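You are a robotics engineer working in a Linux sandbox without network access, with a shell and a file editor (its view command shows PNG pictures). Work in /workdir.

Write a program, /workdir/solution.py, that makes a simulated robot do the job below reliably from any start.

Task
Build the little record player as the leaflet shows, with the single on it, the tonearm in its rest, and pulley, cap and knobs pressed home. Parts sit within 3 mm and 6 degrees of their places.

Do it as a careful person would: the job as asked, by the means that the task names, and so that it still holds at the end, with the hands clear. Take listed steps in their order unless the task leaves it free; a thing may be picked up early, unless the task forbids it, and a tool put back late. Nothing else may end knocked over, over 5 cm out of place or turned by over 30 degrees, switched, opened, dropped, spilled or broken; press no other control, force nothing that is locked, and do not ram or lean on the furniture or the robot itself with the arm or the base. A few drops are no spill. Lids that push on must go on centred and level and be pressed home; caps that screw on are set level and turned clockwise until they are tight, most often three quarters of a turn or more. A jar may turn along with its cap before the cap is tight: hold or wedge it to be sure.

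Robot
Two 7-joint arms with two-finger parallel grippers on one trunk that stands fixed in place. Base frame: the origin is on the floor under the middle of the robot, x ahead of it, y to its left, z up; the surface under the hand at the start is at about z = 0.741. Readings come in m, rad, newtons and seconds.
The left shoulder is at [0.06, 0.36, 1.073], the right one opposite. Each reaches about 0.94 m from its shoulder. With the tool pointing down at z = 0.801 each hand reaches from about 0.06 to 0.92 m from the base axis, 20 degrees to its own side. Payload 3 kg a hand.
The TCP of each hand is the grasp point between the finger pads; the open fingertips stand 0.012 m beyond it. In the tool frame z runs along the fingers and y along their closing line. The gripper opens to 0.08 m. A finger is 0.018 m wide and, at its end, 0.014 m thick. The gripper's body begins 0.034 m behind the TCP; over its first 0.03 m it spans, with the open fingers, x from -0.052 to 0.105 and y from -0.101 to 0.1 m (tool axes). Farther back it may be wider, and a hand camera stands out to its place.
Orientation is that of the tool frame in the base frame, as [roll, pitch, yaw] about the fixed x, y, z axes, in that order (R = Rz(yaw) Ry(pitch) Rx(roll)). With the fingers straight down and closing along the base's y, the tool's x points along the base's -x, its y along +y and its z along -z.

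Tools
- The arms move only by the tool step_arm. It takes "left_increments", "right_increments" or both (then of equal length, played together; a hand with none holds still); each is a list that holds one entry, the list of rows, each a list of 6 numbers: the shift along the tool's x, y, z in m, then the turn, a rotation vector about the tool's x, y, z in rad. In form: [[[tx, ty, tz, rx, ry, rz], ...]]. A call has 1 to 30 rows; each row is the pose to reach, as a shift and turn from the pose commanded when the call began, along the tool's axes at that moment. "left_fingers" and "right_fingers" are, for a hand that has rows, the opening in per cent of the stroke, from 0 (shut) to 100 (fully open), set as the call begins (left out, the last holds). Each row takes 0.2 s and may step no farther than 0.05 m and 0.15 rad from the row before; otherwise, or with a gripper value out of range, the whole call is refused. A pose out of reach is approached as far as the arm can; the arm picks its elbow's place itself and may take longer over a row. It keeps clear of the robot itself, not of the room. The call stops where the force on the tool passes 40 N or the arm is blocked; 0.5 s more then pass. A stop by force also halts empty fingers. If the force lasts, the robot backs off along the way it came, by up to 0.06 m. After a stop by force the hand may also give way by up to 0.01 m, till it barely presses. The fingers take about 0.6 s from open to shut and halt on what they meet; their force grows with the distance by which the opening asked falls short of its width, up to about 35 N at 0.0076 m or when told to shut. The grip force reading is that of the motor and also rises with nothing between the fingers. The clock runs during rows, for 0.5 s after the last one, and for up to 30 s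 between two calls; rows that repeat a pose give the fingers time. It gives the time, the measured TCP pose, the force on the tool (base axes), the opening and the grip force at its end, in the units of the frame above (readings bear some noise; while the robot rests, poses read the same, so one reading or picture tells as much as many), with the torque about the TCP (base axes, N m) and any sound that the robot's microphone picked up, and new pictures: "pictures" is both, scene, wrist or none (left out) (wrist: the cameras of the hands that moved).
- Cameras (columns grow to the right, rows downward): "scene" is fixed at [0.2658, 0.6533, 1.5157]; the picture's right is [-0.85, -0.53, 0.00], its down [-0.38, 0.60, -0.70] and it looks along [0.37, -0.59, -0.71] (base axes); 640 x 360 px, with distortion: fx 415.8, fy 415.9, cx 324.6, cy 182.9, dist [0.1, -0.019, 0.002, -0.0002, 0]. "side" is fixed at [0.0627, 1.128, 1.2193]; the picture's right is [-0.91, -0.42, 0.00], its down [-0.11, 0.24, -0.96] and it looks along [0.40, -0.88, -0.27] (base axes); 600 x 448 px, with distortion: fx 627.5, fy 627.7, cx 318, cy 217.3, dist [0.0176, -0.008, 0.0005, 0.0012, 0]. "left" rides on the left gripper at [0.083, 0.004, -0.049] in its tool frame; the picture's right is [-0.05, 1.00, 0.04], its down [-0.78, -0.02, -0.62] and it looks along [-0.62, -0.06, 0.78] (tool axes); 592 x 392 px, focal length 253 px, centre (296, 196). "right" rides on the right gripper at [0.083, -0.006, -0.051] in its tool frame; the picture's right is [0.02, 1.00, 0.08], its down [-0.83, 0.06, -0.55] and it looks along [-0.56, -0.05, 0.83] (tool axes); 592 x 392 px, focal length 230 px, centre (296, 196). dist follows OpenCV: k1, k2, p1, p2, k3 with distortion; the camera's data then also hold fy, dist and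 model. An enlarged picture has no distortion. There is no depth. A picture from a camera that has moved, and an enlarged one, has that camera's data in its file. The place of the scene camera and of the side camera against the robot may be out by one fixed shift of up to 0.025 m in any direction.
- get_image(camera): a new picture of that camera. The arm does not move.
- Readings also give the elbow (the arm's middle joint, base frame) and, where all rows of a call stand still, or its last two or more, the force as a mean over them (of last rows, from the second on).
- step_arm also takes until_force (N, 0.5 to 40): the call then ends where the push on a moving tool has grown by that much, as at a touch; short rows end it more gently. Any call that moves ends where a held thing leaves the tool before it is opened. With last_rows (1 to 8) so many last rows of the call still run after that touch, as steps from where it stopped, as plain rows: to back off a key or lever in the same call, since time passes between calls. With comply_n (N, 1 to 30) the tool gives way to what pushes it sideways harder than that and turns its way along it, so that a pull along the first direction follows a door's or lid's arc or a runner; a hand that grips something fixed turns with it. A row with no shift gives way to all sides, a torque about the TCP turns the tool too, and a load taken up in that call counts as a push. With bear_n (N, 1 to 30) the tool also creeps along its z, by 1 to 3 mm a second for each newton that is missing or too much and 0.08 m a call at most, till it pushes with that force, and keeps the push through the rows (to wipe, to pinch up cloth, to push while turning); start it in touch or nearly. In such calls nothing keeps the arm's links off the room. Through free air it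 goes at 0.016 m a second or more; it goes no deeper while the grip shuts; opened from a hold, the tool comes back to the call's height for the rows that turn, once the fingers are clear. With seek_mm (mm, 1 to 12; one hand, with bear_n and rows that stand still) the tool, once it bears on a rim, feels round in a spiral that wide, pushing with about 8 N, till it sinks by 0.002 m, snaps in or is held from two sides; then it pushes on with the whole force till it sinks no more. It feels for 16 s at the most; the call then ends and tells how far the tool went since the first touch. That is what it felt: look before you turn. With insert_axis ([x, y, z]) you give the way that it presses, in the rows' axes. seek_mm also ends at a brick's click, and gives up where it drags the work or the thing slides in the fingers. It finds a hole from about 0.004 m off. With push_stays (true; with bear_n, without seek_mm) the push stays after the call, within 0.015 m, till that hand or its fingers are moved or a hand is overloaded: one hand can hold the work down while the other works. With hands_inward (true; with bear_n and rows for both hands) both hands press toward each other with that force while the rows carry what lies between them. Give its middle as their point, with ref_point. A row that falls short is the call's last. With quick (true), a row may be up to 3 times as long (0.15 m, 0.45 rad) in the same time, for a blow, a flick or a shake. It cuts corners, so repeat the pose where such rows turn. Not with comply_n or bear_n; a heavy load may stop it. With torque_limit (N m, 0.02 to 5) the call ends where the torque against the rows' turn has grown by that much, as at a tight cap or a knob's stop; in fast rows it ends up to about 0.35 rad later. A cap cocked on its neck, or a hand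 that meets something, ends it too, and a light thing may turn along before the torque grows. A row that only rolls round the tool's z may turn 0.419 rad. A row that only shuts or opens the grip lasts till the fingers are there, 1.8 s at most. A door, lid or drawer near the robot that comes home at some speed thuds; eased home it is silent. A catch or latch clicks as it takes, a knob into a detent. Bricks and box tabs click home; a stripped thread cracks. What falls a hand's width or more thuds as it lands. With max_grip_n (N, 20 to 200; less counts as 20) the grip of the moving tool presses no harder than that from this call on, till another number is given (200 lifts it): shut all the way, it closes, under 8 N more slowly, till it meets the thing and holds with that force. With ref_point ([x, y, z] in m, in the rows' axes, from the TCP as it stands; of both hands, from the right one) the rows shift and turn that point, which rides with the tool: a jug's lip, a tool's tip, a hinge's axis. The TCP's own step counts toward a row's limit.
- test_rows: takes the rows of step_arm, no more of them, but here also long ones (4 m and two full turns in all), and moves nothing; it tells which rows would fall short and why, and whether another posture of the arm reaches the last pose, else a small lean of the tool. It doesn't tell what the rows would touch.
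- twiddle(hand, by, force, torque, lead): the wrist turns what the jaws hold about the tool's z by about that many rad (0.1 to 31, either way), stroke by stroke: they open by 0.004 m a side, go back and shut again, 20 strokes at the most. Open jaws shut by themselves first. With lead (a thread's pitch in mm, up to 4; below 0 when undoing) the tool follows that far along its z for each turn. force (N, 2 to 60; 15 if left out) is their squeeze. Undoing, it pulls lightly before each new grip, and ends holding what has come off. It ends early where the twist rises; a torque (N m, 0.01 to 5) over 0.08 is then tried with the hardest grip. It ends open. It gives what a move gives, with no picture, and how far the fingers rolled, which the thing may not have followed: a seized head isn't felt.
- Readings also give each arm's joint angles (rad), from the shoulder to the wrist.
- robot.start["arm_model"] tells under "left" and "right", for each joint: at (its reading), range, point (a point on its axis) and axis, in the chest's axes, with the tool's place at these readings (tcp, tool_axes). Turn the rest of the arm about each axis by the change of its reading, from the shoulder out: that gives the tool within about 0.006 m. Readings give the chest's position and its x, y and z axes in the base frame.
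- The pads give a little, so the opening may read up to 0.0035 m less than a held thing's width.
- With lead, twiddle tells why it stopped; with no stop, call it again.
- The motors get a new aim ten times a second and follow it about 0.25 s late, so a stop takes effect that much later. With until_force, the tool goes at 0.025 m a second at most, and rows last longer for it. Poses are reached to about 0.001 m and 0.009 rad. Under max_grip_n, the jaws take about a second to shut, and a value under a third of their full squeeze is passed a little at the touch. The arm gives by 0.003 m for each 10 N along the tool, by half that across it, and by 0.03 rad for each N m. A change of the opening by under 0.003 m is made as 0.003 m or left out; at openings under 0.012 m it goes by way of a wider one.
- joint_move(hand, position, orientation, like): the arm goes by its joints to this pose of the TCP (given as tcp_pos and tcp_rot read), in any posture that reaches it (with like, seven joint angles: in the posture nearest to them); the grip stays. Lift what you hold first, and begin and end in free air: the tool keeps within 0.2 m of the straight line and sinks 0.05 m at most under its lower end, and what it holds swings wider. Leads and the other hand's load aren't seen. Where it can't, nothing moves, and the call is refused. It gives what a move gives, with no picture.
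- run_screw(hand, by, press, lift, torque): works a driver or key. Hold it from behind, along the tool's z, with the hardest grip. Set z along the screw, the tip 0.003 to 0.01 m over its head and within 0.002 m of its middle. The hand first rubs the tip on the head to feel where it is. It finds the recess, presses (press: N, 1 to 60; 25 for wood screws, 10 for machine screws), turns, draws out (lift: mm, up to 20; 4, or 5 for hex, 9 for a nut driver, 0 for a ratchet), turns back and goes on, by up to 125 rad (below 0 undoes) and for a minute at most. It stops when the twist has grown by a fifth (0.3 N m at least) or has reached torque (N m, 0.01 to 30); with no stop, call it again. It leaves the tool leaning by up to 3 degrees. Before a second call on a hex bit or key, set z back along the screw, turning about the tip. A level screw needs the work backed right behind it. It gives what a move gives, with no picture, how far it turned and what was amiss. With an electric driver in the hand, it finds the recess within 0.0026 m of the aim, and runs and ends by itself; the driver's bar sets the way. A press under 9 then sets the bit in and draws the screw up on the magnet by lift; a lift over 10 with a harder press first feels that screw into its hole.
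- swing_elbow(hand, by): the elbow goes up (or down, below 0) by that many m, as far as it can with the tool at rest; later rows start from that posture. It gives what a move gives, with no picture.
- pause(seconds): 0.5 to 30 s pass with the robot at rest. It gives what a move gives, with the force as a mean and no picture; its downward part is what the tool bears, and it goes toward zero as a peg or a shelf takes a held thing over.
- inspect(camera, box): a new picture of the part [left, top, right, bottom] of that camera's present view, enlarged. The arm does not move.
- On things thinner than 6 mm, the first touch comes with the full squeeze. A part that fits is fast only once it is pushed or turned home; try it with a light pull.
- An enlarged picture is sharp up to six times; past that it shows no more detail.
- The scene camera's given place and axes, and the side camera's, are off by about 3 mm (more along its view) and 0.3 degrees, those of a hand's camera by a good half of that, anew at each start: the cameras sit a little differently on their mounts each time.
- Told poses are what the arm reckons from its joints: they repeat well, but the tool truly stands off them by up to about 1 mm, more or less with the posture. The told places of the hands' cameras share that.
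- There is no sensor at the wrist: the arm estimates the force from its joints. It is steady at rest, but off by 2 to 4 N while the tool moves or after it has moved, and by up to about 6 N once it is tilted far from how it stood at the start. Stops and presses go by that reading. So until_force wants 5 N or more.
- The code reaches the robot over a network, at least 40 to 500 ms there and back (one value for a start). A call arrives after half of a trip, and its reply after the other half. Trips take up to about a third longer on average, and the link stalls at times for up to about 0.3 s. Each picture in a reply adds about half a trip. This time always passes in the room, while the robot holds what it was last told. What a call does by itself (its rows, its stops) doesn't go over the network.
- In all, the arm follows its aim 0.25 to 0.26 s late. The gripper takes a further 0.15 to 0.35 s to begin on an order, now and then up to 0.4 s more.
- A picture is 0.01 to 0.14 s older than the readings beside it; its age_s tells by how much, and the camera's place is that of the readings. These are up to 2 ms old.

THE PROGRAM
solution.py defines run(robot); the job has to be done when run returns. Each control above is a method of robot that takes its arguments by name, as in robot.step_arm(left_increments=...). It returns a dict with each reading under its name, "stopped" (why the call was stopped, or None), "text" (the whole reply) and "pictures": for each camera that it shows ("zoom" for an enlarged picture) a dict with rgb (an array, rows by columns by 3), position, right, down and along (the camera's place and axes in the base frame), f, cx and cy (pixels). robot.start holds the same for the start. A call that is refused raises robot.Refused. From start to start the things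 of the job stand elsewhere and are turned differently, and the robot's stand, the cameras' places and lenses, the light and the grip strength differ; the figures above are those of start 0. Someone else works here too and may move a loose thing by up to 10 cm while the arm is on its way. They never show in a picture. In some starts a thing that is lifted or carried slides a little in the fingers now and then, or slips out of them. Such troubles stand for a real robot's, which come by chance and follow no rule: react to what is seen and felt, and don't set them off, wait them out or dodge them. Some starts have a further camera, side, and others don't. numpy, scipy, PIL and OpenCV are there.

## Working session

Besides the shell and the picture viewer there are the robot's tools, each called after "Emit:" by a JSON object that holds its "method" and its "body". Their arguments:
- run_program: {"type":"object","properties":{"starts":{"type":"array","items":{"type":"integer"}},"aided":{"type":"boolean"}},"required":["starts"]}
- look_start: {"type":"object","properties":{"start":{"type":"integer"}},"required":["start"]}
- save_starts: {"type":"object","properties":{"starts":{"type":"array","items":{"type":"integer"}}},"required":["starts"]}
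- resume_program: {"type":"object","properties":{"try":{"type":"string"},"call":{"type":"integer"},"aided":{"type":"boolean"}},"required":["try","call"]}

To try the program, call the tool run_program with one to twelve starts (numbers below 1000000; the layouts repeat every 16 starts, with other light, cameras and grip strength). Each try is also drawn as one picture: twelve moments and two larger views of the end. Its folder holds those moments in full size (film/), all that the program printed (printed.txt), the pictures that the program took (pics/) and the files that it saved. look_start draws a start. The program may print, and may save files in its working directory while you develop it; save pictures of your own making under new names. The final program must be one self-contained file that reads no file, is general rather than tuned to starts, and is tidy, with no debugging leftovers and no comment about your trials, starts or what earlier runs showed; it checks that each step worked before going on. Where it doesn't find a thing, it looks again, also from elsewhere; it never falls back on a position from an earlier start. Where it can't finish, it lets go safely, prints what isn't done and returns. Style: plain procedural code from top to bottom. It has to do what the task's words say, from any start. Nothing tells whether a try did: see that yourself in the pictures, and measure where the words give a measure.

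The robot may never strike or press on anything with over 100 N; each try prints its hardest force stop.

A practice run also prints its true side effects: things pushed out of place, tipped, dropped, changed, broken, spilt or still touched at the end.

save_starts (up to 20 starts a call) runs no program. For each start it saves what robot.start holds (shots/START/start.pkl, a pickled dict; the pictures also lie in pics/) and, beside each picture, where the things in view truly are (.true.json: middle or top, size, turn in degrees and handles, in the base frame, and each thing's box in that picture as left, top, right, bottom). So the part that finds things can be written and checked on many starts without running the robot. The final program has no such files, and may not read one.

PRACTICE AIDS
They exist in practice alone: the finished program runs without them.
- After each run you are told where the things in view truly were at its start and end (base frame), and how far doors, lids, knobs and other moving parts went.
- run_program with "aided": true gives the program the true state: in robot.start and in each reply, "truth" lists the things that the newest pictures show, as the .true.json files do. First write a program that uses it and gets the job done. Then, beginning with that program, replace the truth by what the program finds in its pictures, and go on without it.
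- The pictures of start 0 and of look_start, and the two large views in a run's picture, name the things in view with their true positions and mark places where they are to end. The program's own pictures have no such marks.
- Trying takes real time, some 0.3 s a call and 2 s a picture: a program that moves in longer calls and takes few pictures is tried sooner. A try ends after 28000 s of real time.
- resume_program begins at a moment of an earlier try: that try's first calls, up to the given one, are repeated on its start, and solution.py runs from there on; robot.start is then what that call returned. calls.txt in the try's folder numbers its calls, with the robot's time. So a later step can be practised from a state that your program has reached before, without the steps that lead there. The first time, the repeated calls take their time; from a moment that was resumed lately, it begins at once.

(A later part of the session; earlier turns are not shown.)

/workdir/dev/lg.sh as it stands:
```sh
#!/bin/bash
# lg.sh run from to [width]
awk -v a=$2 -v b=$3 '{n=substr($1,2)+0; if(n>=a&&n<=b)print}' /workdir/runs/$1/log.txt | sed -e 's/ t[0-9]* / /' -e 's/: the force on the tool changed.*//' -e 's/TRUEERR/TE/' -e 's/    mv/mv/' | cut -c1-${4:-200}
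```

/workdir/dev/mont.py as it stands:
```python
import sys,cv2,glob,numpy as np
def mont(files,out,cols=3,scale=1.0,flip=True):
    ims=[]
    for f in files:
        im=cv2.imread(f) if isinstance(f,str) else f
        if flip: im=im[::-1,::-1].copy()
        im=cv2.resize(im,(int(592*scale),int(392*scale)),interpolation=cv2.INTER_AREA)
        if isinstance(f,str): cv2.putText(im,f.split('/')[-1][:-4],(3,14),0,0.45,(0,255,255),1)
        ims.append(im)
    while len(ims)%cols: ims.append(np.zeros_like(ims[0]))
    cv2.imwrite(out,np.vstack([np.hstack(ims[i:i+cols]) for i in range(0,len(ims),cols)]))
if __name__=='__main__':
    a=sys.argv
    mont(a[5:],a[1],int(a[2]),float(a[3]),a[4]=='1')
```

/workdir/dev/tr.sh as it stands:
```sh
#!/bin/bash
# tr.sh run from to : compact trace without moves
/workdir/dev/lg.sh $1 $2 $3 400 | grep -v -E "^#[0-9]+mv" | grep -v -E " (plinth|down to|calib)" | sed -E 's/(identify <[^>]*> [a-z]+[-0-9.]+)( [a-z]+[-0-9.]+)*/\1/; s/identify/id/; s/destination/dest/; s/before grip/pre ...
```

Emit:
{"method": "run_program", "body": {"starts": [32,33,34,35,36,37,38,39,40,41,42,47], "aided": true}}

```text
start 32: the program ran to its end; ended at 1752 s after 852 calls; force stops 0; side effects: none; picture: runs/025_start32/film.png
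truly, at the start (base frame, m): record player plinth middle [0.624, -0.043, 0.797], turned -90.0 degrees; idler wheel middle [0.466, 0.268, 0.755], turned 49.0 degrees; white bearing ring middle [0.456, 0.204, 0.754], turned -23.0 degrees; spoked platter middle [0.644, 0.223, 0.758], turned 167.0 degrees; yellow single adaptor middle [0.47, 0.152, 0.757], turned -76.0 degrees; vinyl single middle [0.642, -0.3, 0.785], turned -104.0 degrees; arm pillar middle [0.441, -0.213, 0.765], turned -116.0 degrees; red arm rest middle [0.417, -0.446, 0.76], turned -120.0 degrees; tonearm middle [0.471, -0.009, 0.773], turned -180.0 degrees; brass counterweight middle [0.484, 0.308, 0.757], turned -11.0 degrees; motor pulley middle [0.588, -0.38, 0.757], turned 40.0 degrees; steel pivot cap middle [0.589, -0.223, 0.758], turned -4.0 degrees; cream knob middle [0.422, -0.276, 0.749], turned 144.0 degrees; cream knob middle [0.453, -0.373, 0.758], turned -7.0 degrees; record player project board middle [0.589, -0.029, 0.765], turned -90.0 degrees
truly, at the end (base frame, m): record player plinth middle [0.624, -0.045, 0.797], turned -90.0 degrees; idler wheel middle [0.692, -0.074, 0.806], turned 49.0 degrees; white bearing ring middle [0.624, -0.007, 0.797], turned -22.0 degrees; spoked platter middle [0.624, -0.007, 0.808], turned 165.0 degrees; yellow single adaptor middle [0.624, -0.007, 0.822], turned -44.0 degrees; vinyl single middle [0.624, -0.008, 0.817], turned -99.0 degrees; arm pillar middle [0.686, -0.144, 0.807], turned -117.0 degrees; red arm rest middle [0.601, -0.144, 0.812], turned 90.0 degrees; tonearm middle [0.547, -0.064, 0.801], turned -134.0 degrees; brass counterweight middle [0.484, 0.308, 0.757], turned -11.0 degrees; motor pulley middle [0.605, -0.217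, 0.76], turned 108.0 degrees; steel pivot cap middle [0.589, -0.223, 0.758], turned -4.0 degrees; cream knob middle [0.422, -0.276, 0.749], turned 144.0 degrees; cream knob middle [0.453, -0.373, 0.758], turned -7.0 degrees
FAILED pulley 374
FAILED tonearm 846
JUDGE pulley [120 -89.6 -46.4] t0 y0; tonearm [-84.9 -85.8 -31.4] t2 y-44.0; cap [78.8 -96.7 -85.6] t0 y0; weight [-452 -233 -81.1] t0 y0; knob [344 -121 -54.9] t0 y0; knob [182 -121 -54.9] t0 y0
calls 852 pics 310 real 2714 cpu 266
Not done, these parts are not in their seats: tonearm, cap, weight, knob, knob.

start 33: the program ran to its end; ended at 1716 s after 851 calls; force stops 0; side effects: none; picture: runs/025_start33/film.png
truly, at the start (base frame, m): record player plinth middle [0.621, 0.137, 0.803], turned -88.0 degrees; idler wheel middle [0.383, 0.359, 0.759], turned 90.0 degrees; white bearing ring middle [0.432, 0.46, 0.758], turned 5.0 degrees; spoked platter middle [0.547, 0.384, 0.761], turned -71.0 degrees; yellow single adaptor middle [0.46, 0.294, 0.76], turned 68.0 degrees; vinyl single middle [0.649, -0.159, 0.789], turned 104.0 degrees; arm pillar middle [0.463, -0.24, 0.768], turned -37.0 degrees; red arm rest middle [0.51, -0.207, 0.774], turned 22.0 degrees; tonearm middle [0.444, 0.13, 0.777], turned -174.0 degrees; brass counterweight middle [0.68, -0.26, 0.76], turned -10.0 degrees; motor pulley middle [0.383, 0.472, 0.76], turned 83.0 degrees; steel pivot cap middle [0.439, -0.145, 0.761], turned 81.0 degrees; cream knob middle [0.412, 0.055, 0.761], turned -104.0 degrees; cream knob middle [0.448, -0.096, 0.761], turned 106.0 degrees; record player project board middle [0.569, 0.121, 0.769], turned -84.0 degrees
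truly, at the end (base frame, m): record player plinth middle [0.621, 0.137, 0.803], turned -88.0 degrees; idler wheel middle [0.693, 0.108, 0.812], turned 92.0 degrees; white bearing ring middle [0.619, 0.176, 0.802], turned 5.0 degrees; spoked platter middle [0.62, 0.176, 0.814], turned -75.0 degrees; yellow single adaptor middle [0.62, 0.176, 0.828], turned 53.0 degrees; vinyl single middle [0.62, 0.177, 0.823], turned -46.0 degrees; arm pillar middle [0.689, 0.035, 0.813], turned -33.0 degrees; red arm rest middle [0.6, 0.032, 0.818], turned 92.0 degrees; tonearm middle [0.634, 0.028, 0.837], turned -88.0 degrees; brass counterweight middle [0.722, 0.036, 0.844], turned -10.0 degrees; motor pulley middle [0.696, 0.086, 0.811], turned -115.0 degrees; steel pivot cap middle [0.689, 0.036, 0.85], turned 77.0 degrees; cream knob middle [0.531, 0.252, 0.809], turned -117.0 degrees; cream knob middle [0.538, 0.082, 0.809], turned 122.0 degrees; purple band t-shirt middle [0.695, 0.732, 0.787], its own corners (two of the hem, then the upper outer ends) [[0.564, 0.719, 0.748], [0.7, 0.757, 0.745], [0.604, 0.6, 0.745], [0.61, 0.788, 0.745]], the middle of its top edge [0.825, 0.716, 0.749], 13% lying open
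JUDGE tonearm [0.5 0 -2.3] t0 y0.0
calls 851 pics 288 real 2586 cpu 237
The record player is built.

start 34: the program ran to its end; ended at 1625 s after 844 calls; force stops 0; side effects: none; picture: runs/025_start34/film.png
truly, at the start (base frame, m): record player plinth middle [0.684, 0.013, 0.794], turned -93.0 degrees; idler wheel middle [0.524, 0.276, 0.753], turned -35.0 degrees; white bearing ring middle [0.471, 0.184, 0.75], turned -127.0 degrees; spoked platter middle [0.672, 0.308, 0.756], turned -129.0 degrees; yellow single adaptor middle [0.503, 0.18, 0.755], turned 68.0 degrees; vinyl single middle [0.73, -0.241, 0.782], turned -51.0 degrees; arm pillar middle [0.483, -0.093, 0.753], turned -164.0 degrees; red arm rest middle [0.493, -0.132, 0.758], turned -177.0 degrees; tonearm middle [0.53, 0.025, 0.771], turned -173.0 degrees; brass counterweight middle [0.804, -0.132, 0.755], turned 80.0 degrees; motor pulley middle [0.612, 0.192, 0.755], turned 22.0 degrees; steel pivot cap middle [0.747, -0.335, 0.756], turned 128.0 degrees; cream knob middle [0.529, -0.21, 0.756], turned -38.0 degrees; cream knob middle [0.554, -0.175, 0.756], turned 46.0 degrees; record player project board middle [0.647, 0.019, 0.763], turned -83.0 degrees
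truly, at the end (base frame, m): record player plinth middle [0.685, 0.013, 0.794], turned -93.0 degrees; idler wheel middle [0.75, -0.019, 0.803], turned -73.0 degrees; white bearing ring middle [0.688, 0.05, 0.794], turned -74.0 degrees; spoked platter middle [0.687, 0.05, 0.805], turned -130.0 degrees; yellow single adaptor middle [0.688, 0.05, 0.818], turned 67.0 degrees; vinyl single middle [0.688, 0.05, 0.813], turned -64.0 degrees; arm pillar middle [0.74, -0.087, 0.804], turned -167.0 degrees; red arm rest middle [0.657, -0.083, 0.809], turned -93.0 degrees; tonearm middle [0.688, -0.089, 0.827], turned -93.0 degrees; brass counterweight middle [0.876, -0.12, 0.746], turned 164.0 degrees; motor pulley middle [0.751, -0.041, 0.803], turned -95.0 degrees; steel pivot cap middle [0.74, -0.087, 0.839], turned 126.0 degrees; cream knob middle [0.603, -0.031, 0.8], turned -26.0 degrees; cream knob middle [0.612, 0.128, 0.8], turned 14.0 degrees
FAILED weight 756
JUDGE tonearm [-0.4 -0.3 -2] t0 y0.0; weight [25.3 106 -88.6] t180 y0
calls 844 pics 275 real 2498 cpu 203
The record player is built.

start 35: the program ran to its end; ended at 1344 s after 656 calls; force stops 0; side effects: wj amp nut1 tipped; picture: runs/025_start35/film.png
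truly, at the start (base frame, m): record player plinth middle [0.641, 0.001, 0.802], turned -105.0 degrees; idler wheel middle [0.546, 0.286, 0.758], turned -37.0 degrees; white bearing ring middle [0.722, 0.35, 0.757], turned -9.0 degrees; spoked platter middle [0.716, 0.235, 0.761], turned -87.0 degrees; yellow single adaptor middle [0.536, 0.206, 0.76], turned -128.0 degrees; vinyl single middle [0.637, -0.296, 0.789], turned 102.0 degrees; arm pillar middle [0.595, -0.441, 0.754], turned 172.0 degrees; red arm rest middle [0.456, -0.102, 0.773], turned 109.0 degrees; tonearm middle [0.495, 0.026, 0.777], turned 174.0 degrees; brass counterweight middle [0.443, -0.285, 0.76], turned -72.0 degrees; motor pulley middle [0.585, 0.348, 0.76], turned -152.0 degrees; steel pivot cap middle [0.508, -0.208, 0.761], turned 178.0 degrees; cream knob middle [0.516, -0.167, 0.761], turned 145.0 degrees; cream knob middle [0.43, -0.322, 0.761], turned 136.0 degrees; record player project board middle [0.614, -0.007, 0.769], turned -96.0 degrees; duster middle [0.739, -0.577, 0.759], its own corners [[0.684, -0.55, 0.756], [0.681, -0.632, 0.744], [0.826, -0.52, 0.744], [0.782, -0.443, 0.746]], 32% lying open
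truly, at the end (base frame, m): record player plinth middle [0.641, 0.001, 0.802], turned -105.0 degrees; idler wheel middle [0.701, -0.047, 0.811], turned -36.0 degrees; white bearing ring middle [0.651, 0.039, 0.801], turned -13.0 degrees; spoked platter middle [0.651, 0.038, 0.813], turned -90.0 degrees; yellow single adaptor middle [0.536, 0.288, 0.76], turned -167.0 degrees; vinyl single middle [0.637, -0.296, 0.789], turned 102.0 degrees; arm pillar middle [0.595, -0.441, 0.754], turned 172.0 degrees; red arm rest middle [0.456, -0.102, 0.773], turned 109.0 degrees; tonearm middle [0.495, 0.026, 0.777], turned 174.0 degrees; brass counterweight middle [0.443, -0.285, 0.76], turned -72.0 degrees; motor pulley middle [0.698, -0.069, 0.811], turned -131.0 degrees; steel pivot cap middle [0.508, -0.208, 0.761], turned 178.0 degrees; cream knob middle [0.516, -0.167, 0.761], turned 145.0 degrees; cream knob middle [0.43, -0.322, 0.761], turned 136.0 degrees
FAILED adaptor 651
JUDGE adaptor [-211 -176 -68.7] t180 y0; single [327 73 -34.3] t0 y0; rest [44.4 -128 -45.5] t0 y34.0; pillar [336 6 -59.6] t90 y0; tonearm [-94.2 -157 -61.5] t0 y-81.0; cap [133 -138 -89] t0 y0; weight [225 -214 -84.3] t0 y0; knob [312 6.7 -47.9] t0 y0; knob [144 6.7 -47.9] t0 y0
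calls 656 pics 216 real 2590 cpu 302
Not done, these parts are not in their seats: adaptor, single, rest, pillar, tonearm, cap, weight, knob, knob.

start 36: the program ran to its end; ended at 2362 s after 1028 calls; force stops 0; side effects: none; picture: runs/025_start36/film.png
truly, at the start (base frame, m): record player plinth middle [0.671, 0.002, 0.803], turned -91.0 degrees; idler wheel middle [0.486, -0.018, 0.76], turned 64.0 degrees; white bearing ring middle [0.549, 0.206, 0.759], turned -160.0 degrees; spoked platter middle [0.68, 0.324, 0.763], turned 178.0 degrees; yellow single adaptor middle [0.512, 0.187, 0.762], turned -34.0 degrees; vinyl single middle [0.678, -0.28, 0.79], turned -83.0 degrees; arm pillar middle [0.559, -0.219, 0.77], turned -138.0 degrees; red arm rest middle [0.458, -0.171, 0.765], turned 129.0 degrees; tonearm middle [0.509, 0.017, 0.778], turned 179.0 degrees; brass counterweight middle [0.63, -0.174, 0.762], turned 42.0 degrees; motor pulley middle [0.569, 0.301, 0.762], turned -12.0 degrees; steel pivot cap middle [0.554, -0.308, 0.763], turned 154.0 degrees; cream knob middle [0.495, -0.16, 0.763], turned -79.0 degrees; cream knob middle [0.609, -0.385, 0.763], turned -66.0 degrees; record player project board middle [0.627, -0.005, 0.77], turned -91.0 degrees
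truly, at the end (base frame, m): record player plinth middle [0.673, -0.01, 0.803], turned -93.0 degrees; idler wheel middle [0.739, -0.043, 0.812], turned 115.0 degrees; white bearing ring middle [0.676, 0.028, 0.802], turned -164.0 degrees; spoked platter middle [0.676, 0.028, 0.814], turned 162.0 degrees; yellow single adaptor middle [0.675, 0.028, 0.827], turned -39.0 degrees; vinyl single middle [0.675, 0.028, 0.822], turned -88.0 degrees; arm pillar middle [0.729, -0.113, 0.813], turned -135.0 degrees; red arm rest middle [0.644, -0.108, 0.818], turned 87.0 degrees; tonearm middle [0.788, -0.168, 0.792], turned -59.0 degrees; brass counterweight middle [0.797, -0.088, 0.754], turned -112.0 degrees; motor pulley middle [0.741, -0.066, 0.811], turned -150.0 degrees; steel pivot cap middle [0.856, -0.116, 0.754], turned -79.0 degrees; cream knob middle [0.56, 0.049, 0.766], turned -24.0 degrees; cream knob middle [0.589, -0.054, 0.809], turned -63.0 degrees
FAILED weight 887
FAILED knob 937
JUDGE tonearm [46.8 114 -46.2] t90 y34.0; cap [-3.9 126 -95.5] t90 y0; weight [-28.8 34.1 -89.9] t90 y0; knob [61.1 -34.2 -43.4] t90 y0
calls 1028 pics 352 real 3556 cpu 294
Not done, these parts are not in their seats: tonearm.

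start 37: the program ran to its end; ended at 1788 s after 751 calls; force stops 0; side effects: none; picture: runs/025_start37/film.png
truly, at the start (base frame, m): record player plinth middle [0.623, -0.198, 0.799], turned -103.0 degrees; idler wheel middle [0.511, 0.19, 0.756], turned -27.0 degrees; white bearing ring middle [0.574, 0.058, 0.755], turned 167.0 degrees; spoked platter middle [0.704, 0.137, 0.759], turned 52.0 degrees; yellow single adaptor middle [0.471, 0.025, 0.757], turned 136.0 degrees; vinyl single middle [0.604, -0.449, 0.786], turned -91.0 degrees; arm pillar middle [0.384, -0.356, 0.756], turned -13.0 degrees; red arm rest middle [0.384, -0.42, 0.761], turned -42.0 degrees; tonearm middle [0.462, -0.135, 0.774], turned 175.0 degrees; brass counterweight middle [0.378, -0.505, 0.748], turned -140.0 degrees; motor pulley middle [0.479, 0.208, 0.758], turned -91.0 degrees; steel pivot cap middle [0.417, -0.48, 0.759], turned 148.0 degrees; cream knob middle [0.526, -0.574, 0.749], turned 145.0 degrees; cream knob middle [0.41, -0.45, 0.759], turned 164.0 degrees; record player project board middle [0.58, -0.166, 0.766], turned -95.0 degrees; record player leaflet middle [0.931, -0.07, 0.882], turned -101.0 degrees
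truly, at the end (base frame, m): record player plinth middle [0.622, -0.199, 0.799], turned -103.0 degrees; idler wheel middle [0.683, -0.244, 0.808], turned -24.0 degrees; white bearing ring middle [0.631, -0.161, 0.798], turned 171.0 degrees; spoked platter middle [0.631, -0.162, 0.809], turned 47.0 degrees; yellow single adaptor middle [0.631, -0.162, 0.823], turned 141.0 degrees; vinyl single middle [0.631, -0.162, 0.818], turned 167.0 degrees; arm pillar middle [0.66, -0.311, 0.809], turned -11.0 degrees; red arm rest middle [0.576, -0.292, 0.814], turned -103.0 degrees; tonearm middle [0.597, -0.265, 0.808], turned 159.0 degrees; brass counterweight middle [0.378, -0.505, 0.748], turned -140.0 degrees; motor pulley middle [0.68, -0.266, 0.807], turned -132.0 degrees; steel pivot cap middle [0.417, -0.48, 0.759], turned 148.0 degrees; cream knob middle [0.526, -0.574, 0.749], turned 145.0 degrees; cream knob middle [0.41, -0.45, 0.759], turned 164.0 degrees; folded purple t-shirt middle [0.691, 0.728, 0.771], turned -94.0 degrees
FAILED tonearm 746
JUDGE tonearm [-36 -18.4 -26] t90 y82.0; cap [219 -199 -86.3] t0 y0; weight [252 -264 -91.8] t0 y0; knob [407 -67.6 -45.9] t0 y0; knob [242 -67.6 -45.9] t0 y0
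calls 751 pics 270 real 2884 cpu 578
Not done, these parts are not in their seats: tonearm, cap, weight, knob, knob.

start 38: the program ran to its end; ended at 1671 s after 785 calls; force stops 0; side effects: none; picture: runs/025_start38/film.png
truly, at the start (base frame, m): record player plinth middle [0.615, -0.036, 0.797], turned -80.0 degrees; idler wheel middle [0.47, 0.26, 0.753], turned 120.0 degrees; white bearing ring middle [0.568, 0.136, 0.752], turned -25.0 degrees; spoked platter middle [0.616, 0.292, 0.756], turned 129.0 degrees; yellow single adaptor middle [0.447, 0.119, 0.754], turned 141.0 degrees; vinyl single middle [0.666, -0.34, 0.784], turned 93.0 degrees; arm pillar middle [0.683, -0.216, 0.763], turned -175.0 degrees; red arm rest middle [0.416, -0.131, 0.758], turned -176.0 degrees; tonearm middle [0.461, -0.046, 0.772], turned -175.0 degrees; brass counterweight middle [0.466, -0.335, 0.755], turned 85.0 degrees; motor pulley middle [0.485, 0.159, 0.755], turned -167.0 degrees; steel pivot cap middle [0.492, -0.452, 0.756], turned 171.0 degrees; cream knob middle [0.691, -0.428, 0.756], turned -56.0 degrees; cream knob middle [0.607, -0.418, 0.756], turned 34.0 degrees; record player project board middle [0.587, -0.056, 0.763], turned -85.0 degrees
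truly, at the end (base frame, m): record player plinth middle [0.616, -0.036, 0.797], turned -80.0 degrees; idler wheel middle [0.691, -0.055, 0.806], turned 112.0 degrees; white bearing ring middle [0.608, 0.003, 0.796], turned -31.0 degrees; spoked platter middle [0.609, 0.003, 0.808], turned 130.0 degrees; yellow single adaptor middle [0.609, 0.003, 0.823], turned 143.0 degrees; vinyl single middle [0.609, 0.003, 0.817], turned 73.0 degrees; arm pillar middle [0.697, -0.128, 0.807], turned 179.0 degrees; red arm rest middle [0.608, -0.143, 0.813], turned -81.0 degrees; tonearm middle [0.643, -0.143, 0.832], turned -80.0 degrees; brass counterweight middle [0.729, -0.122, 0.839], turned 80.0 degrees; motor pulley middle [0.698, -0.077, 0.806], turned -46.0 degrees; steel pivot cap middle [0.697, -0.128, 0.845], turned 162.0 degrees; cream knob middle [0.661, -0.298, 0.756], turned -25.0 degrees; cream knob middle [0.511, 0.067, 0.804], turned 29.0 degrees; purple band t-shirt middle [0.718, 0.554, 0.781], its own corners (two of the hem, then the upper outer ends) [[0.587, 0.542, 0.742], [0.723, 0.579, 0.739], [0.626, 0.422, 0.739], [0.633, 0.61, 0.739]], the middle of its top edge [0.848, 0.537, 0.743], 13% lying open; folded purple t-shirt middle [0.532, 0.844, 0.767], turned -84.0 degrees
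FAILED knob 768
JUDGE tonearm [0.2 -1.2 -2.1] t0 y0.0; knob [-172 0 0.1] t0 y0
calls 785 pics 275 real 2511 cpu 213
The record player is built.

start 39: the program ran to its end; ended at 2691 s after 1048 calls; force stops 3, the hardest at 70 N; side effects: none; picture: runs/025_start39/film.png
truly, at the start (base frame, m): record player plinth middle [0.62, 0.08, 0.787], turned -101.0 degrees; idler wheel middle [0.533, 0.351, 0.746], turned 115.0 degrees; white bearing ring middle [0.517, 0.426, 0.745], turned 20.0 degrees; spoked platter middle [0.679, 0.304, 0.749], turned 175.0 degrees; yellow single adaptor middle [0.48, 0.249, 0.747], turned -95.0 degrees; vinyl single middle [0.631, -0.211, 0.775], turned 74.0 degrees; arm pillar middle [0.72, -0.181, 0.755], turned 78.0 degrees; red arm rest middle [0.421, -0.069, 0.751], turned -162.0 degrees; tonearm middle [0.476, 0.084, 0.763], turned 177.0 degrees; brass counterweight middle [0.495, -0.114, 0.748], turned -123.0 degrees; motor pulley middle [0.657, -0.11, 0.748], turned -118.0 degrees; steel pivot cap middle [0.545, 0.399, 0.749], turned -22.0 degrees; cream knob middle [0.564, -0.118, 0.749], turned -78.0 degrees; cream knob middle [0.484, -0.178, 0.749], turned 92.0 degrees; record player project board middle [0.591, 0.059, 0.756], turned -93.0 degrees; record player leaflet middle [0.907, 0.195, 0.869], turned -96.0 degrees
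truly, at the end (base frame, m): record player plinth middle [0.546, 0.368, 0.785], turned -53.0 degrees; idler wheel middle [0.617, 0.385, 0.794], turned 167.0 degrees; white bearing ring middle [0.524, 0.398, 0.783], turned 74.0 degrees; spoked platter middle [0.523, 0.398, 0.794], turned -142.0 degrees; yellow single adaptor middle [0.523, 0.398, 0.808], turned -53.0 degrees; vinyl single middle [0.524, 0.397, 0.803], turned 106.0 degrees; arm pillar middle [0.653, 0.327, 0.797], turned -180.0 degrees; red arm rest middle [0.586, 0.277, 0.802], turned -53.0 degrees; tonearm middle [0.661, 0.005, 0.754], turned 60.0 degrees; brass counterweight middle [0.495, -0.114, 0.748], turned -123.0 degrees; motor pulley middle [0.632, 0.37, 0.794], turned -15.0 degrees; steel pivot cap middle [0.46, 0.489, 0.739], turned 41.0 degrees; cream knob middle [0.562, -0.113, 0.749], turned -86.0 degrees; cream knob middle [0.484, -0.178, 0.749], turned 92.0 degrees
FAILED tonearm 1043
JUDGE pulley [-0.8 0 4.2] t1 y0; idler [-0.3 0.1 3.6] t1 y0; rest [-1.4 0.3 5.5] t1 y0.0; pillar [-1 -0.2 5.2] t1 y0; tonearm [256 -135 -61.6] t90 y-67.0; cap [-247 -56.9 -87.6] t90 y0; weight [256 -423 -73.2] t0 y0; knob [506 -197 -38.4] t0 y0; knob [345 -197 -38.4] t0 y0
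calls 1048 pics 358 real 4295 cpu 823
Not done, these parts are not in their seats: tonearm, cap, weight, knob, knob.

start 40: the program ran to its end; ended at 1322 s after 604 calls; force stops 0; side effects: none; picture: runs/025_start40/film.png
truly, at the start (base frame, m): record player plinth middle [0.589, -0.021, 0.805], turned -101.0 degrees; idler wheel middle [0.681, 0.153, 0.764], turned -10.0 degrees; white bearing ring middle [0.407, 0.113, 0.763], turned -6.0 degrees; spoked platter middle [0.571, 0.284, 0.767], turned 179.0 degrees; yellow single adaptor middle [0.43, 0.149, 0.765], turned -67.0 degrees; vinyl single middle [0.597, -0.297, 0.793], turned 94.0 degrees; arm pillar middle [0.442, -0.196, 0.773], turned -38.0 degrees; red arm rest middle [0.36, -0.179, 0.769], turned 116.0 degrees; tonearm middle [0.426, -0.005, 0.782], turned -180.0 degrees; brass counterweight middle [0.491, -0.201, 0.766], turned -83.0 degrees; motor pulley middle [0.547, -0.406, 0.766], turned 30.0 degrees; steel pivot cap middle [0.395, -0.388, 0.767], turned 15.0 degrees; cream knob middle [0.662, -0.213, 0.767], turned 129.0 degrees; cream knob middle [0.4, 0.315, 0.767], turned -32.0 degrees; record player leaflet middle [0.86, 0.145, 0.883], turned -81.0 degrees; duster middle [0.706, -0.598, 0.765], its own corners [[0.648, -0.577, 0.762], [0.653, -0.659, 0.75], [0.787, -0.533, 0.75], [0.736, -0.461, 0.752]], 32% lying open
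truly, at the end (base frame, m): record player plinth middle [0.589, -0.021, 0.805], turned -101.0 degrees; idler wheel middle [0.649, -0.064, 0.814], turned -3.0 degrees; white bearing ring middle [0.597, 0.016, 0.805], turned -1.0 degrees; spoked platter middle [0.596, 0.015, 0.816], turned -176.0 degrees; yellow single adaptor middle [0.468, 0.275, 0.765], turned -65.0 degrees; vinyl single middle [0.597, -0.297, 0.793], turned 94.0 degrees; arm pillar middle [0.442, -0.196, 0.773], turned -38.0 degrees; red arm rest middle [0.36, -0.179, 0.769], turned 116.0 degrees; tonearm middle [0.426, -0.005, 0.782], turned -180.0 degrees; brass counterweight middle [0.491, -0.201, 0.766], turned -83.0 degrees; motor pulley middle [0.647, -0.085, 0.814], turned -158.0 degrees; steel pivot cap middle [0.395, -0.388, 0.767], turned 15.0 degrees; cream knob middle [0.662, -0.213, 0.767], turned 129.0 degrees; cream knob middle [0.4, 0.315, 0.767], turned -32.0 degrees; purple band t-shirt middle [0.728, 0.556, 0.793], its own corners (two of the hem, then the upper outer ends) [[0.597, 0.558, 0.754], [0.736, 0.581, 0.751], [0.624, 0.435, 0.751], [0.65, 0.621, 0.751]], the middle of its top edge [0.856, 0.526, 0.755], 13% lying open; duster middle [0.706, -0.598, 0.765], its own corners [[0.648, -0.577, 0.762], [0.653, -0.659, 0.75], [0.787, -0.533, 0.75], [0.736, -0.461, 0.752]], 32% lying open
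FAILED adaptor 599
JUDGE adaptor [-230 -175 -65.5] t180 y0; single [307 60.5 -32.4] t0 y0; rest [100 -172 -51.7] t0 y37.0; pillar [101 -172 -43] t0 y0; tonearm [-87.8 -172 -57.9] t0 y-79.0; cap [299 -182 -83.9] t0 y0; weight [96.8 -154 -79.5] t0 y0; knob [-182 -169 -44.5] t0 y0; knob [126 189 -44.5] t0 y0
calls 604 pics 195 real 2107 cpu 302
Not done, these parts are not in their seats: adaptor, single, rest, pillar, tonearm, cap, weight, knob, knob.

start 41: the program ran to its end; ended at 1941 s after 840 calls; force stops 0; side effects: none; picture: runs/025_start41/film.png
truly, at the start (base frame, m): record player plinth middle [0.638, 0.037, 0.798], turned -95.0 degrees; idler wheel middle [0.494, 0.302, 0.756], turned 17.0 degrees; white bearing ring middle [0.429, 0.215, 0.755], turned 147.0 degrees; spoked platter middle [0.629, 0.303, 0.759], turned -136.0 degrees; yellow single adaptor middle [0.482, 0.164, 0.758], turned 17.0 degrees; vinyl single middle [0.689, -0.246, 0.785], turned 113.0 degrees; arm pillar middle [0.548, -0.353, 0.765], turned 43.0 degrees; red arm rest middle [0.495, -0.255, 0.77], turned -87.0 degrees; tonearm middle [0.485, 0.022, 0.774], turned -173.0 degrees; brass counterweight middle [0.645, -0.396, 0.749], turned 50.0 degrees; motor pulley middle [0.645, 0.196, 0.758], turned -148.0 degrees; steel pivot cap middle [0.482, -0.327, 0.75], turned 66.0 degrees; cream knob middle [0.482, -0.116, 0.759], turned 95.0 degrees; cream knob middle [0.596, -0.212, 0.759], turned -126.0 degrees; record player project board middle [0.604, 0.016, 0.766], turned -83.0 degrees; record player leaflet middle [0.921, 0.161, 0.88], turned -96.0 degrees
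truly, at the end (base frame, m): record player plinth middle [0.638, 0.037, 0.798], turned -95.0 degrees; idler wheel middle [0.702, 0.001, 0.807], turned 9.0 degrees; white bearing ring middle [0.642, 0.074, 0.797], turned 138.0 degrees; spoked platter middle [0.642, 0.074, 0.808], turned -140.0 degrees; yellow single adaptor middle [0.642, 0.074, 0.822], turned 11.0 degrees; vinyl single middle [0.642, 0.075, 0.817], turned 155.0 degrees; arm pillar middle [0.69, -0.067, 0.807], turned 34.0 degrees; red arm rest middle [0.606, -0.059, 0.812], turned -96.0 degrees; tonearm middle [0.547, 0.007, 0.804], turned -117.0 degrees; brass counterweight middle [0.645, -0.396, 0.749], turned 50.0 degrees; motor pulley middle [0.703, -0.02, 0.806], turned 63.0 degrees; steel pivot cap middle [0.482, -0.327, 0.75], turned 66.0 degrees; cream knob middle [0.482, -0.116, 0.759], turned 95.0 degrees; cream knob middle [0.596, -0.212, 0.759], turned -126.0 degrees; purple band t-shirt middle [0.717, 0.629, 0.786], its own corners (two of the hem, then the upper outer ends) [[0.587, 0.614, 0.747], [0.722, 0.655, 0.744], [0.63, 0.496, 0.743], [0.631, 0.684, 0.743]], the middle of its top edge [0.848, 0.616, 0.747], 13% lying open
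FAILED tonearm 835
JUDGE tonearm [-65.4 -96.7 -27.9] t52 y-22.0; cap [278 -185 -92.9] t0 y0; weight [332 -47.6 -88.5] t0 y0; knob [278 -61.6 -44.6] t0 y0; knob [117 -61.6 -44.6] t0 y0
calls 840 pics 293 real 2983 cpu 579
Not done, these parts are not in their seats: tonearm, cap, weight, knob, knob.

start 42: the program ran to its end; ended at 1775 s after 772 calls; force stops 0; side effects: none; picture: runs/025_start42/film.png
truly, at the start (base frame, m): record player plinth middle [0.538, -0.177, 0.796], turned -108.0 degrees; idler wheel middle [0.387, 0.218, 0.753], turned 64.0 degrees; white bearing ring middle [0.406, 0.071, 0.753], turned 14.0 degrees; spoked platter middle [0.539, 0.101, 0.757], turned 90.0 degrees; yellow single adaptor middle [0.429, 0.012, 0.756], turned 95.0 degrees; vinyl single middle [0.536, -0.435, 0.783], turned -94.0 degrees; arm pillar middle [0.376, -0.519, 0.764], turned -162.0 degrees; red arm rest middle [0.317, -0.334, 0.759], turned -134.0 degrees; tonearm middle [0.394, -0.129, 0.772], turned 174.0 degrees; brass counterweight middle [0.416, -0.565, 0.747], turned 22.0 degrees; motor pulley middle [0.44, 0.218, 0.756], turned 30.0 degrees; steel pivot cap middle [0.622, -0.405, 0.757], turned -57.0 degrees; cream knob middle [0.44, -0.436, 0.757], turned 114.0 degrees; cream knob middle [0.472, -0.551, 0.752], turned -44.0 degrees; record player project board middle [0.509, -0.159, 0.764], turned -96.0 degrees; duster middle [0.63, -0.733, 0.755], its own corners [[0.575, -0.707, 0.753], [0.573, -0.789, 0.741], [0.717, -0.676, 0.741], [0.671, -0.599, 0.743]], 32% lying open
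truly, at the end (base frame, m): record player plinth middle [0.538, -0.177, 0.796], turned -108.0 degrees; idler wheel middle [0.593, -0.225, 0.805], turned 14.0 degrees; white bearing ring middle [0.55, -0.141, 0.796], turned 8.0 degrees; spoked platter middle [0.55, -0.141, 0.807], turned 87.0 degrees; yellow single adaptor middle [0.55, -0.142, 0.82], turned 87.0 degrees; vinyl single middle [0.549, -0.142, 0.815], turned 105.0 degrees; arm pillar middle [0.565, -0.289, 0.806], turned -157.0 degrees; red arm rest middle [0.485, -0.263, 0.811], turned -108.0 degrees; tonearm middle [0.416, -0.154, 0.76], turned 160.0 degrees; brass counterweight middle [0.416, -0.565, 0.747], turned 22.0 degrees; motor pulley middle [0.588, -0.247, 0.805], turned -24.0 degrees; steel pivot cap middle [0.622, -0.405, 0.757], turned -57.0 degrees; cream knob middle [0.44, -0.436, 0.757], turned 114.0 degrees; cream knob middle [0.472, -0.552, 0.752], turned -45.0 degrees; folded purple t-shirt middle [0.623, 0.734, 0.77], turned -94.0 degrees; folded purple t-shirt middle [0.629, 0.727, 0.749], turned -97.0 degrees
FAILED tonearm 767
JUDGE tonearm [-87.6 -132 -71] t1 y88.0; cap [92.2 89 -85.1] t0 y0; weight [308 -88.6 -89.6] t0 y0; knob [389 67.4 -45.6] t0 y0; knob [228 67.4 -45.6] t0 y0
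calls 772 pics 265 real 2604 cpu 231
Not done, these parts are not in their seats: tonearm, cap, weight, knob, knob.

start 47: the program ran to its end; ended at 933 s after 380 calls; force stops 0; side effects: none; picture: runs/025_start47/film.png
truly, at the start (base frame, m): record player plinth middle [0.737, 0.064, 0.795], turned -101.0 degrees; idler wheel middle [0.571, 0.371, 0.751], turned -36.0 degrees; white bearing ring middle [0.546, 0.288, 0.75], turned -41.0 degrees; spoked platter middle [0.701, 0.367, 0.754], turned 112.0 degrees; yellow single adaptor middle [0.566, 0.205, 0.752], turned 10.0 degrees; vinyl single middle [0.774, -0.232, 0.781], turned 71.0 degrees; arm pillar middle [0.548, -0.312, 0.751], turned 28.0 degrees; red arm rest middle [0.574, -0.228, 0.766], turned 69.0 degrees; tonearm middle [0.583, 0.083, 0.769], turned -12.0 degrees; brass counterweight middle [0.556, -0.111, 0.753], turned 70.0 degrees; motor pulley middle [0.535, 0.135, 0.752], turned 83.0 degrees; steel pivot cap middle [0.656, -0.16, 0.754], turned -55.0 degrees; cream knob middle [0.643, -0.236, 0.754], turned -52.0 degrees; cream knob middle [0.698, -0.134, 0.754], turned 134.0 degrees; record player project board middle [0.699, 0.049, 0.761], turned -86.0 degrees
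truly, at the end (base frame, m): record player plinth middle [0.737, 0.064, 0.795], turned -101.0 degrees; idler wheel middle [0.8, 0.019, 0.804], turned -47.0 degrees; white bearing ring middle [0.745, 0.103, 0.794], turned 92.0 degrees; spoked platter middle [0.745, 0.103, 0.806], turned 109.0 degrees; yellow single adaptor middle [0.723, 0.155, 0.797], turned 11.0 degrees; vinyl single middle [0.774, -0.233, 0.781], turned 71.0 degrees; arm pillar middle [0.548, -0.312, 0.751], turned 28.0 degrees; red arm rest middle [0.574, -0.228, 0.766], turned 69.0 degrees; tonearm middle [0.592, 0.08, 0.76], turned -119.0 degrees; brass counterweight middle [0.556, -0.111, 0.753], turned 70.0 degrees; motor pulley middle [0.799, -0.004, 0.804], turned 74.0 degrees; steel pivot cap middle [0.656, -0.16, 0.754], turned -55.0 degrees; cream knob middle [0.643, -0.236, 0.754], turned -52.0 degrees; cream knob middle [0.698, -0.134, 0.754], turned 134.0 degrees
FAILED adaptor 375
JUDGE adaptor [-46.9 -31.1 -25] t0 y0; single [324 93 -35.5] t0 y0; rest [213 -79.6 -45.6] t0 y-10.0; pillar [300 -179 -55.6] t0 y0; tonearm [-97.7 -155 -72] t90 y-18.0; cap [131 -102 -89.7] t0 y0; weight [102 -242 -84.9] t0 y0; knob [321 85 -47.8] t0 y0; knob [150 85 -47.8] t0 y0
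calls 380 pics 137 real 1357 cpu 135
Not done, these parts are not in their seats: adaptor, single, rest, pillar, tonearm, cap, weight, knob, knob.
```

```bash
cd /workdir; grep -n -E "stopped|STOP|force" runs/025_start39/log.txt | grep -v "changed" | cut -c1-150 | head -5; grep -E "DROPPED tonearm" runs/025_start*/log.txt | cut -c10-80; dev/tr.sh 025_start39 560 1050 100 | grep -E "grip|LOST|BLOCK|EMPTY|MISS|UNTANG|REFIND|DROPPED" | head -30
```

```text
989:#965 t2458    mv l <654.2 327.9 834.2 y23 t139.7> err [5.36 -3.12 26.9] F [-1.2 3.9 6.7] w17.2 g24 stops so far: 1, the hardest at 48 N stopped in
995:#969 t2469    mv l <642.9 349.8 848.1 y24 t139.7> err [-5.94 18.8 40.8] F [-0.4 2.6 2.1] w16.6 g29 stops so far: 2, the hardest at 62 N stopped in
999:#971 t2474    mv l <572.1 318.1 816.7 y53 t139.0> err [0.48 -0.78 9.37] F [-0.6 3.4 4.6] w16.6 g29 stops so far: 3, the hardest at 70 N stopped in
start32/log.txt:#827 t1697 DROPPED tonearm <589.9 -90.5 858.0 y145 t170
start33/log.txt:#592 t1218 DROPPED tonearm <586.3 65.0 865.3 y145 t179.
start34/log.txt:#641 t1281 DROPPED tonearm <649.8 -46.3 856.3 y146 t170
start36/log.txt:#644 t1466 DROPPED tonearm <681.7 -83.9 874.9 y167 t171
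start37/log.txt:#547 t1062 DROPPED tonearm <636.3 -307.5 873.2 y167 t17
start38/log.txt:#508 t1071 DROPPED tonearm <511.6 -99.9 835.7 y112 t162
start39/log.txt:#602 t1236 DROPPED tonearm <571.6 17.1 850.4 y134 t171.
start41/log.txt:#646 t1238 DROPPED tonearm <612.4 -41.1 867.0 y151 t167
start42/log.txt:#734 t1668 DROPPED tonearm <456.6 -194.6 854.7 y114 t17
#566 grip pillar 2.61 right <706 -132 767 y-15 t179> 0.0345
#590 grip tonearm 11 right <479 54.9 765 y87 t170> 0.0201
#602 DROPPED tonearm <571 17.1 850 y134 t171>
#602 LOST <571 17.1 850 y134 t171>
#633 UNTANGLE left [1.642, -0.066, -1.133, 2.391, 0.0, 0.894, 0.511]
#774 grip tonearm 27 left <509 -11.0 801 y-45 t132> 0.0322
#802 grip tonearm 27.1 left <592 347 754 y-87 t162> 0.0201
#826 grip tonearm 37.9 left <601 288 758 y-166 t165> 0.0131
#845 grip tonearm 30.6 left <648 323 753 y-25 t179> 0.0322
#865 grip tonearm 31.2 left <567 318 756 y63 t170> 0.0322
#892 grip tonearm 33.8 left <560 298 756 y-124 t160> 0.0201
#914 grip tonearm 26.9 left <672 337 754 y42 t162> 0.0201
#936 grip tonearm 13.1 left <603 287 759 y15 t166> 0.0201
#957 grip tonearm 32.7 left <661 -27.6 815 y-11 t174> 0.0322
#965 MISS left goal <648 331 807 y23 t139> at <654 327 834 y23 t139> spare 0.103 [0.644, 0.878, -0.5
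#965 UNTANGLE left [0.644, 0.878, -0.576, 1.546, -0.03, 1.354, 0.613]
#969 MISS left goal <648 331 807 y23 t139> at <642 349 848 y24 t139> spare 0.103 [0.07, 0.717, 0.106
#971 MISS left goal <571 318 807 y53 t139> at <572 318 816 y53 t139> spare 0.0844 [0.047, 0.689, 0.1
#971 UNTANGLE left [0.047, 0.689, 0.103, 1.735, -0.202, 1.431, 1.251]
#975 MISS left goal <571 318 807 y53 t139> at <573 315 810 y53 t140> spare 0.0844 [-0.014, 0.689, 0.
#977 MISS left goal <530 -255 807 y173 t139> at <608 -64.4 833 y-113 t141> spare 0.0408 [0.298, 0.71
#977 UNTANGLE left [0.298, 0.714, 0.4, 1.827, -1.637, 0.518, 0.084]
#997 grip tonearm 4.2 right <555 -263 760 y6 t176> 0.0322
#1010 REFIND <557 182 783 y-95 t0.0>
#1018 REFIND <639 231 783 y-57 t0.0>
#1030 grip tonearm 31.8 right <534 -252 753 y1 t180> 0.0322
```

```bash
cd /workdir && dev/tr.sh 025_start39 602 966 90 | grep -E " id | leads" | sed -e 's/ TE / /' -e 's/tone//' | awk '{printf "%s | ", $0} NR%2==0{print ""}'; echo; dev/lg.sh 025_start39 936 964 130 | sed 's/ q .*//' | grep -v -E "identify|plinth|before" | cut -c1-120 | tail -22;  python dev/mont.py view/m.jpg 3 0.6 1 runs/025_start39/o957*  runs/025_start39/o96[0-4]*held*
```

```text
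#609 id <674 1.9 756 y-115 t62.1> 0.23 [154 -9.7 12.8] tilt 152 | #613 id <460 107 820 y22 t67.2> 0.13 [-1.4 29 41.9] tilt 152 | 
#618 leads arm [0.37] | #622 id <429 85.8 742 y39 t3.7> 0.24 [-15.5 18.3 -23.1] tilt 152 | 
#622 leads arm [0.37 0.37 0.35] | #626 id <429 86.5 743 y39 t2.2> 0.25 [-15.3 18.7 -24] tilt 152 | 
#631 id <535 139 747 y175 t75.9> 0.25 [59.6 151 6.7] tilt 152 | #638 id <397 150 776 y-2 t77.3> 0.12 [-81.4 67.9 6.7] tilt 152 | 
#663 leads arm [0.44 0.44 0.38 0.43 0.45 0.4] | #667 id <361 -15.6 797 y11 t63.3> 0.20 [-106 -91 2.3] tilt 152 | 
#667 leads arm [0.44 0.47 0.51 0.44 0.43 0.41 0.38 0.42 0.35 0.43 0.48 0.52 0.45 0.45  | #672 id <426 336 813 y7 t74.1> 0.42 [-45 263 12.5] tilt 152 | 
#676 id <340 371 811 y32 t75.8> 0.14 [-114 307 10.6] tilt 152 | #680 id <415 156 813 y169 t72.2> 0.44 [-54.6 175 25.3] tilt 152 | 
#684 id <407 97.5 809 y179 t71.0> 0.28 [-71.6 119 46.9] tilt 152 | #689 id <405 -19.9 825 y7 t73.8> 0.46 [-66.1 -93.8 25.8] tilt 152 | 
#693 id <423 -156 797 y179 t85.5> 0.22 [-53.7 -135 39.4] tilt 152 | #721 leads arm [0.42 0.37 0.39 0.42 0.39 0.32] | 
#726 id <448 285 761 y-179 t10.2> 0.14 [-37.5 307 -16.8] tilt 152 | #726 leads arm [0.42 0.41 0.43 0.37 0.41 0.36 0.39 0.47 0.43 0.42 0.43 0.46 0.39 0.4 0 | 
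#731 id <735 -227 753 y179 t72.1> 0.32 [252 -206 -25.6] tilt 152 | #735 id <438 -5.5 833 y-3 t82.6> 0.21 [-47.1 -86.9 52] tilt 152 | 
#739 id <434 54.9 735 y-2 t86.0> 0.26 [-50.9 -26.3 -24.7] tilt 152 | #765 leads arm [0.35 0.38 0.41 0.53 0.41 0.43] | 
#770 id <507 -10.7 792 y-141 t149> 0.38 [1 -1.3 -4] tilt 152 | #774 id <506 -10.4 793 y-141 t152> 0.45 [-0.3 0.1 -0.2] tilt 152 | 
#793 id <628 353 866 y-13 t3.8> 0.04 [30.8 -16.5 112] tilt 90 | #797 id <594 208 780 y-178 t80.0> 0.44 [4.4 -57.2 23.2] tilt 90 | 
#802 id <590 370 749 y3 t85.9> 0.54 [0.2 0.3 0.1] tilt 90 | #822 id <578 283 753 y103 t175> 0.55 [-0.4 -0.5 -1] tilt 177 | 
#826 id <578 283 753 y103 t176> 0.56 [-0.4 -0.2 -1.2] tilt 177 | #845 id <647 323 753 y-115 t176> 0.56 [-0.2 -0.3 -0.5] tilt 177 | 
#865 id <567 318 752 y-27 t175> 0.54 [0.3 -0.2 -1.3] tilt 177 | #883 id <484 183 748 y147 t65.8> 0.26 [-26.5 -50.2 3.6] tilt 140 | 
#887 id <573 317 751 y-34 t143> 0.48 [-0.3 0.2 -0.8] tilt 140 | #892 id <573 317 752 y-34 t142> 0.49 [-0.3 -0.1 -0.7] tilt 140 | 
#910 id <655 321 749 y132 t3.5> 0.27 [-5.5 5.4 -1.5] tilt 90 | #914 id <655 322 750 y132 t90.8> 0.64 [0.3 -0.2 0] tilt 90 | 
#932 id <579 281 753 y104 t176> 0.55 [0.5 0.2 -1.1] tilt 177 | #936 id <580 281 753 y104 t3.3> 0.56 [-1.1 9.5 5.5] tilt 177 | 
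#957 id <661 -27.5 817 y-101 t176> 0.55 [0 -0.1 -1] tilt 180 | 
#944mv l <645.2 38.8 854.7 y-153 t166.2> err [-0.01 0.94 0.46] F [1.1 1.8 -0.4] w5.2 g32
#945mv l <638.7 -23.7 861.3 y169 t166.4> err [-0.43 0.2 0.91] F [-0.6 1.3 0.1] w5.2 g32
#946 held [0.51 0.56 0.56] change [0.56 -0.71 -1.78] [0.59 -0.68 0.3] TE [-0.9 -9.5 8.2] tilt 180
#946 destination 1.48 <638.4 -24.1 823.0 y169 t166.9> True
#948mv l <637.4 -24.6 847.6 y169 t166.9> err [-1 0 0.39] F [0.7 1.7 0.5] w5.2 g32
#949mv l <638.7 -24.6 824.9 y169 t166.9> err [0.3 0 1.92] F [2 4 5] w5.2 g32
#949 down to [0.3 0 1.92]
#950mv l <638.2 -24.9 824.5 y169 t166.9> err [-0.5 -0.3 -0.4] F [0.1 1.7 1] w17.2 g0
#951mv l <637.4 -28.9 864.6 y169 t166.9> err [-0.37 0.2 0.28] F [0.2 1 0.6] w17.2 g0
#952mv l <629.1 -75.8 954.9 y-25 t173.6> err [-0.32 -0.05 0.31] F [-0.1 2.2 -0.7] w17.2 g0
#953mv l <626.9 -82.6 968.1 y0 t172.5> err [-0.99 0.11 0.14] F [1.2 1.7 0.5] w17.2 g0
#954mv l <626.9 -82.7 968.1 y-0 t172.5> err [-0.84 -0.01 0.12] F [1.1 1.5 0.3] w79.8 g0
#956mv l <628.0 47.6 967.5 y-0 t172.5> err [0.11 0.31 -0.46] F [-0.3 0.4 0.9] w79.8 g0
#957 == tonearm aside 0.596 above -0.419 angle 176
#957 grip tonearm 32.7 left <661.6 -27.6 815.6 y-11 t174.1> 0.0322
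#958mv l <661.9 -25.7 851.5 y-11 t174.3> err [-0.09 -0.35 -0.38] F [-0.4 1.1 0.2] w79.8 g0
#960mv l <661.8 -25.6 851.7 y-11 t174.3> err [-0.18 -0.2 -0.12] F [-0.3 1.1 0.3] w32.0 g0
#961mv l <661.7 -26.6 815.0 y-11 t174.3> err [0.2 0.56 -0.65] F [1.2 1.4 -0.4] w32.0 g0
#962mv l <661.7 -26.3 815.2 y-11 t174.0> err [0.17 0.78 -0.35] F [0.8 2.7 0.3] w19.8 g27
#963mv l <661.9 -26.5 840.1 y-11 t174.2> err [0.35 0.46 -0.4] F [0.3 3.5 -1.5] w19.8 g28
#964 held [0.27 0.7 0.7] change [1.8 0.2 -1.88] [-1.66 -17.4 1.02] TE [0.5 -0.1 -0.6] tilt 163
#964 destination 29.9 <648.8 331.0 788.3 y23 t139.2> False
```

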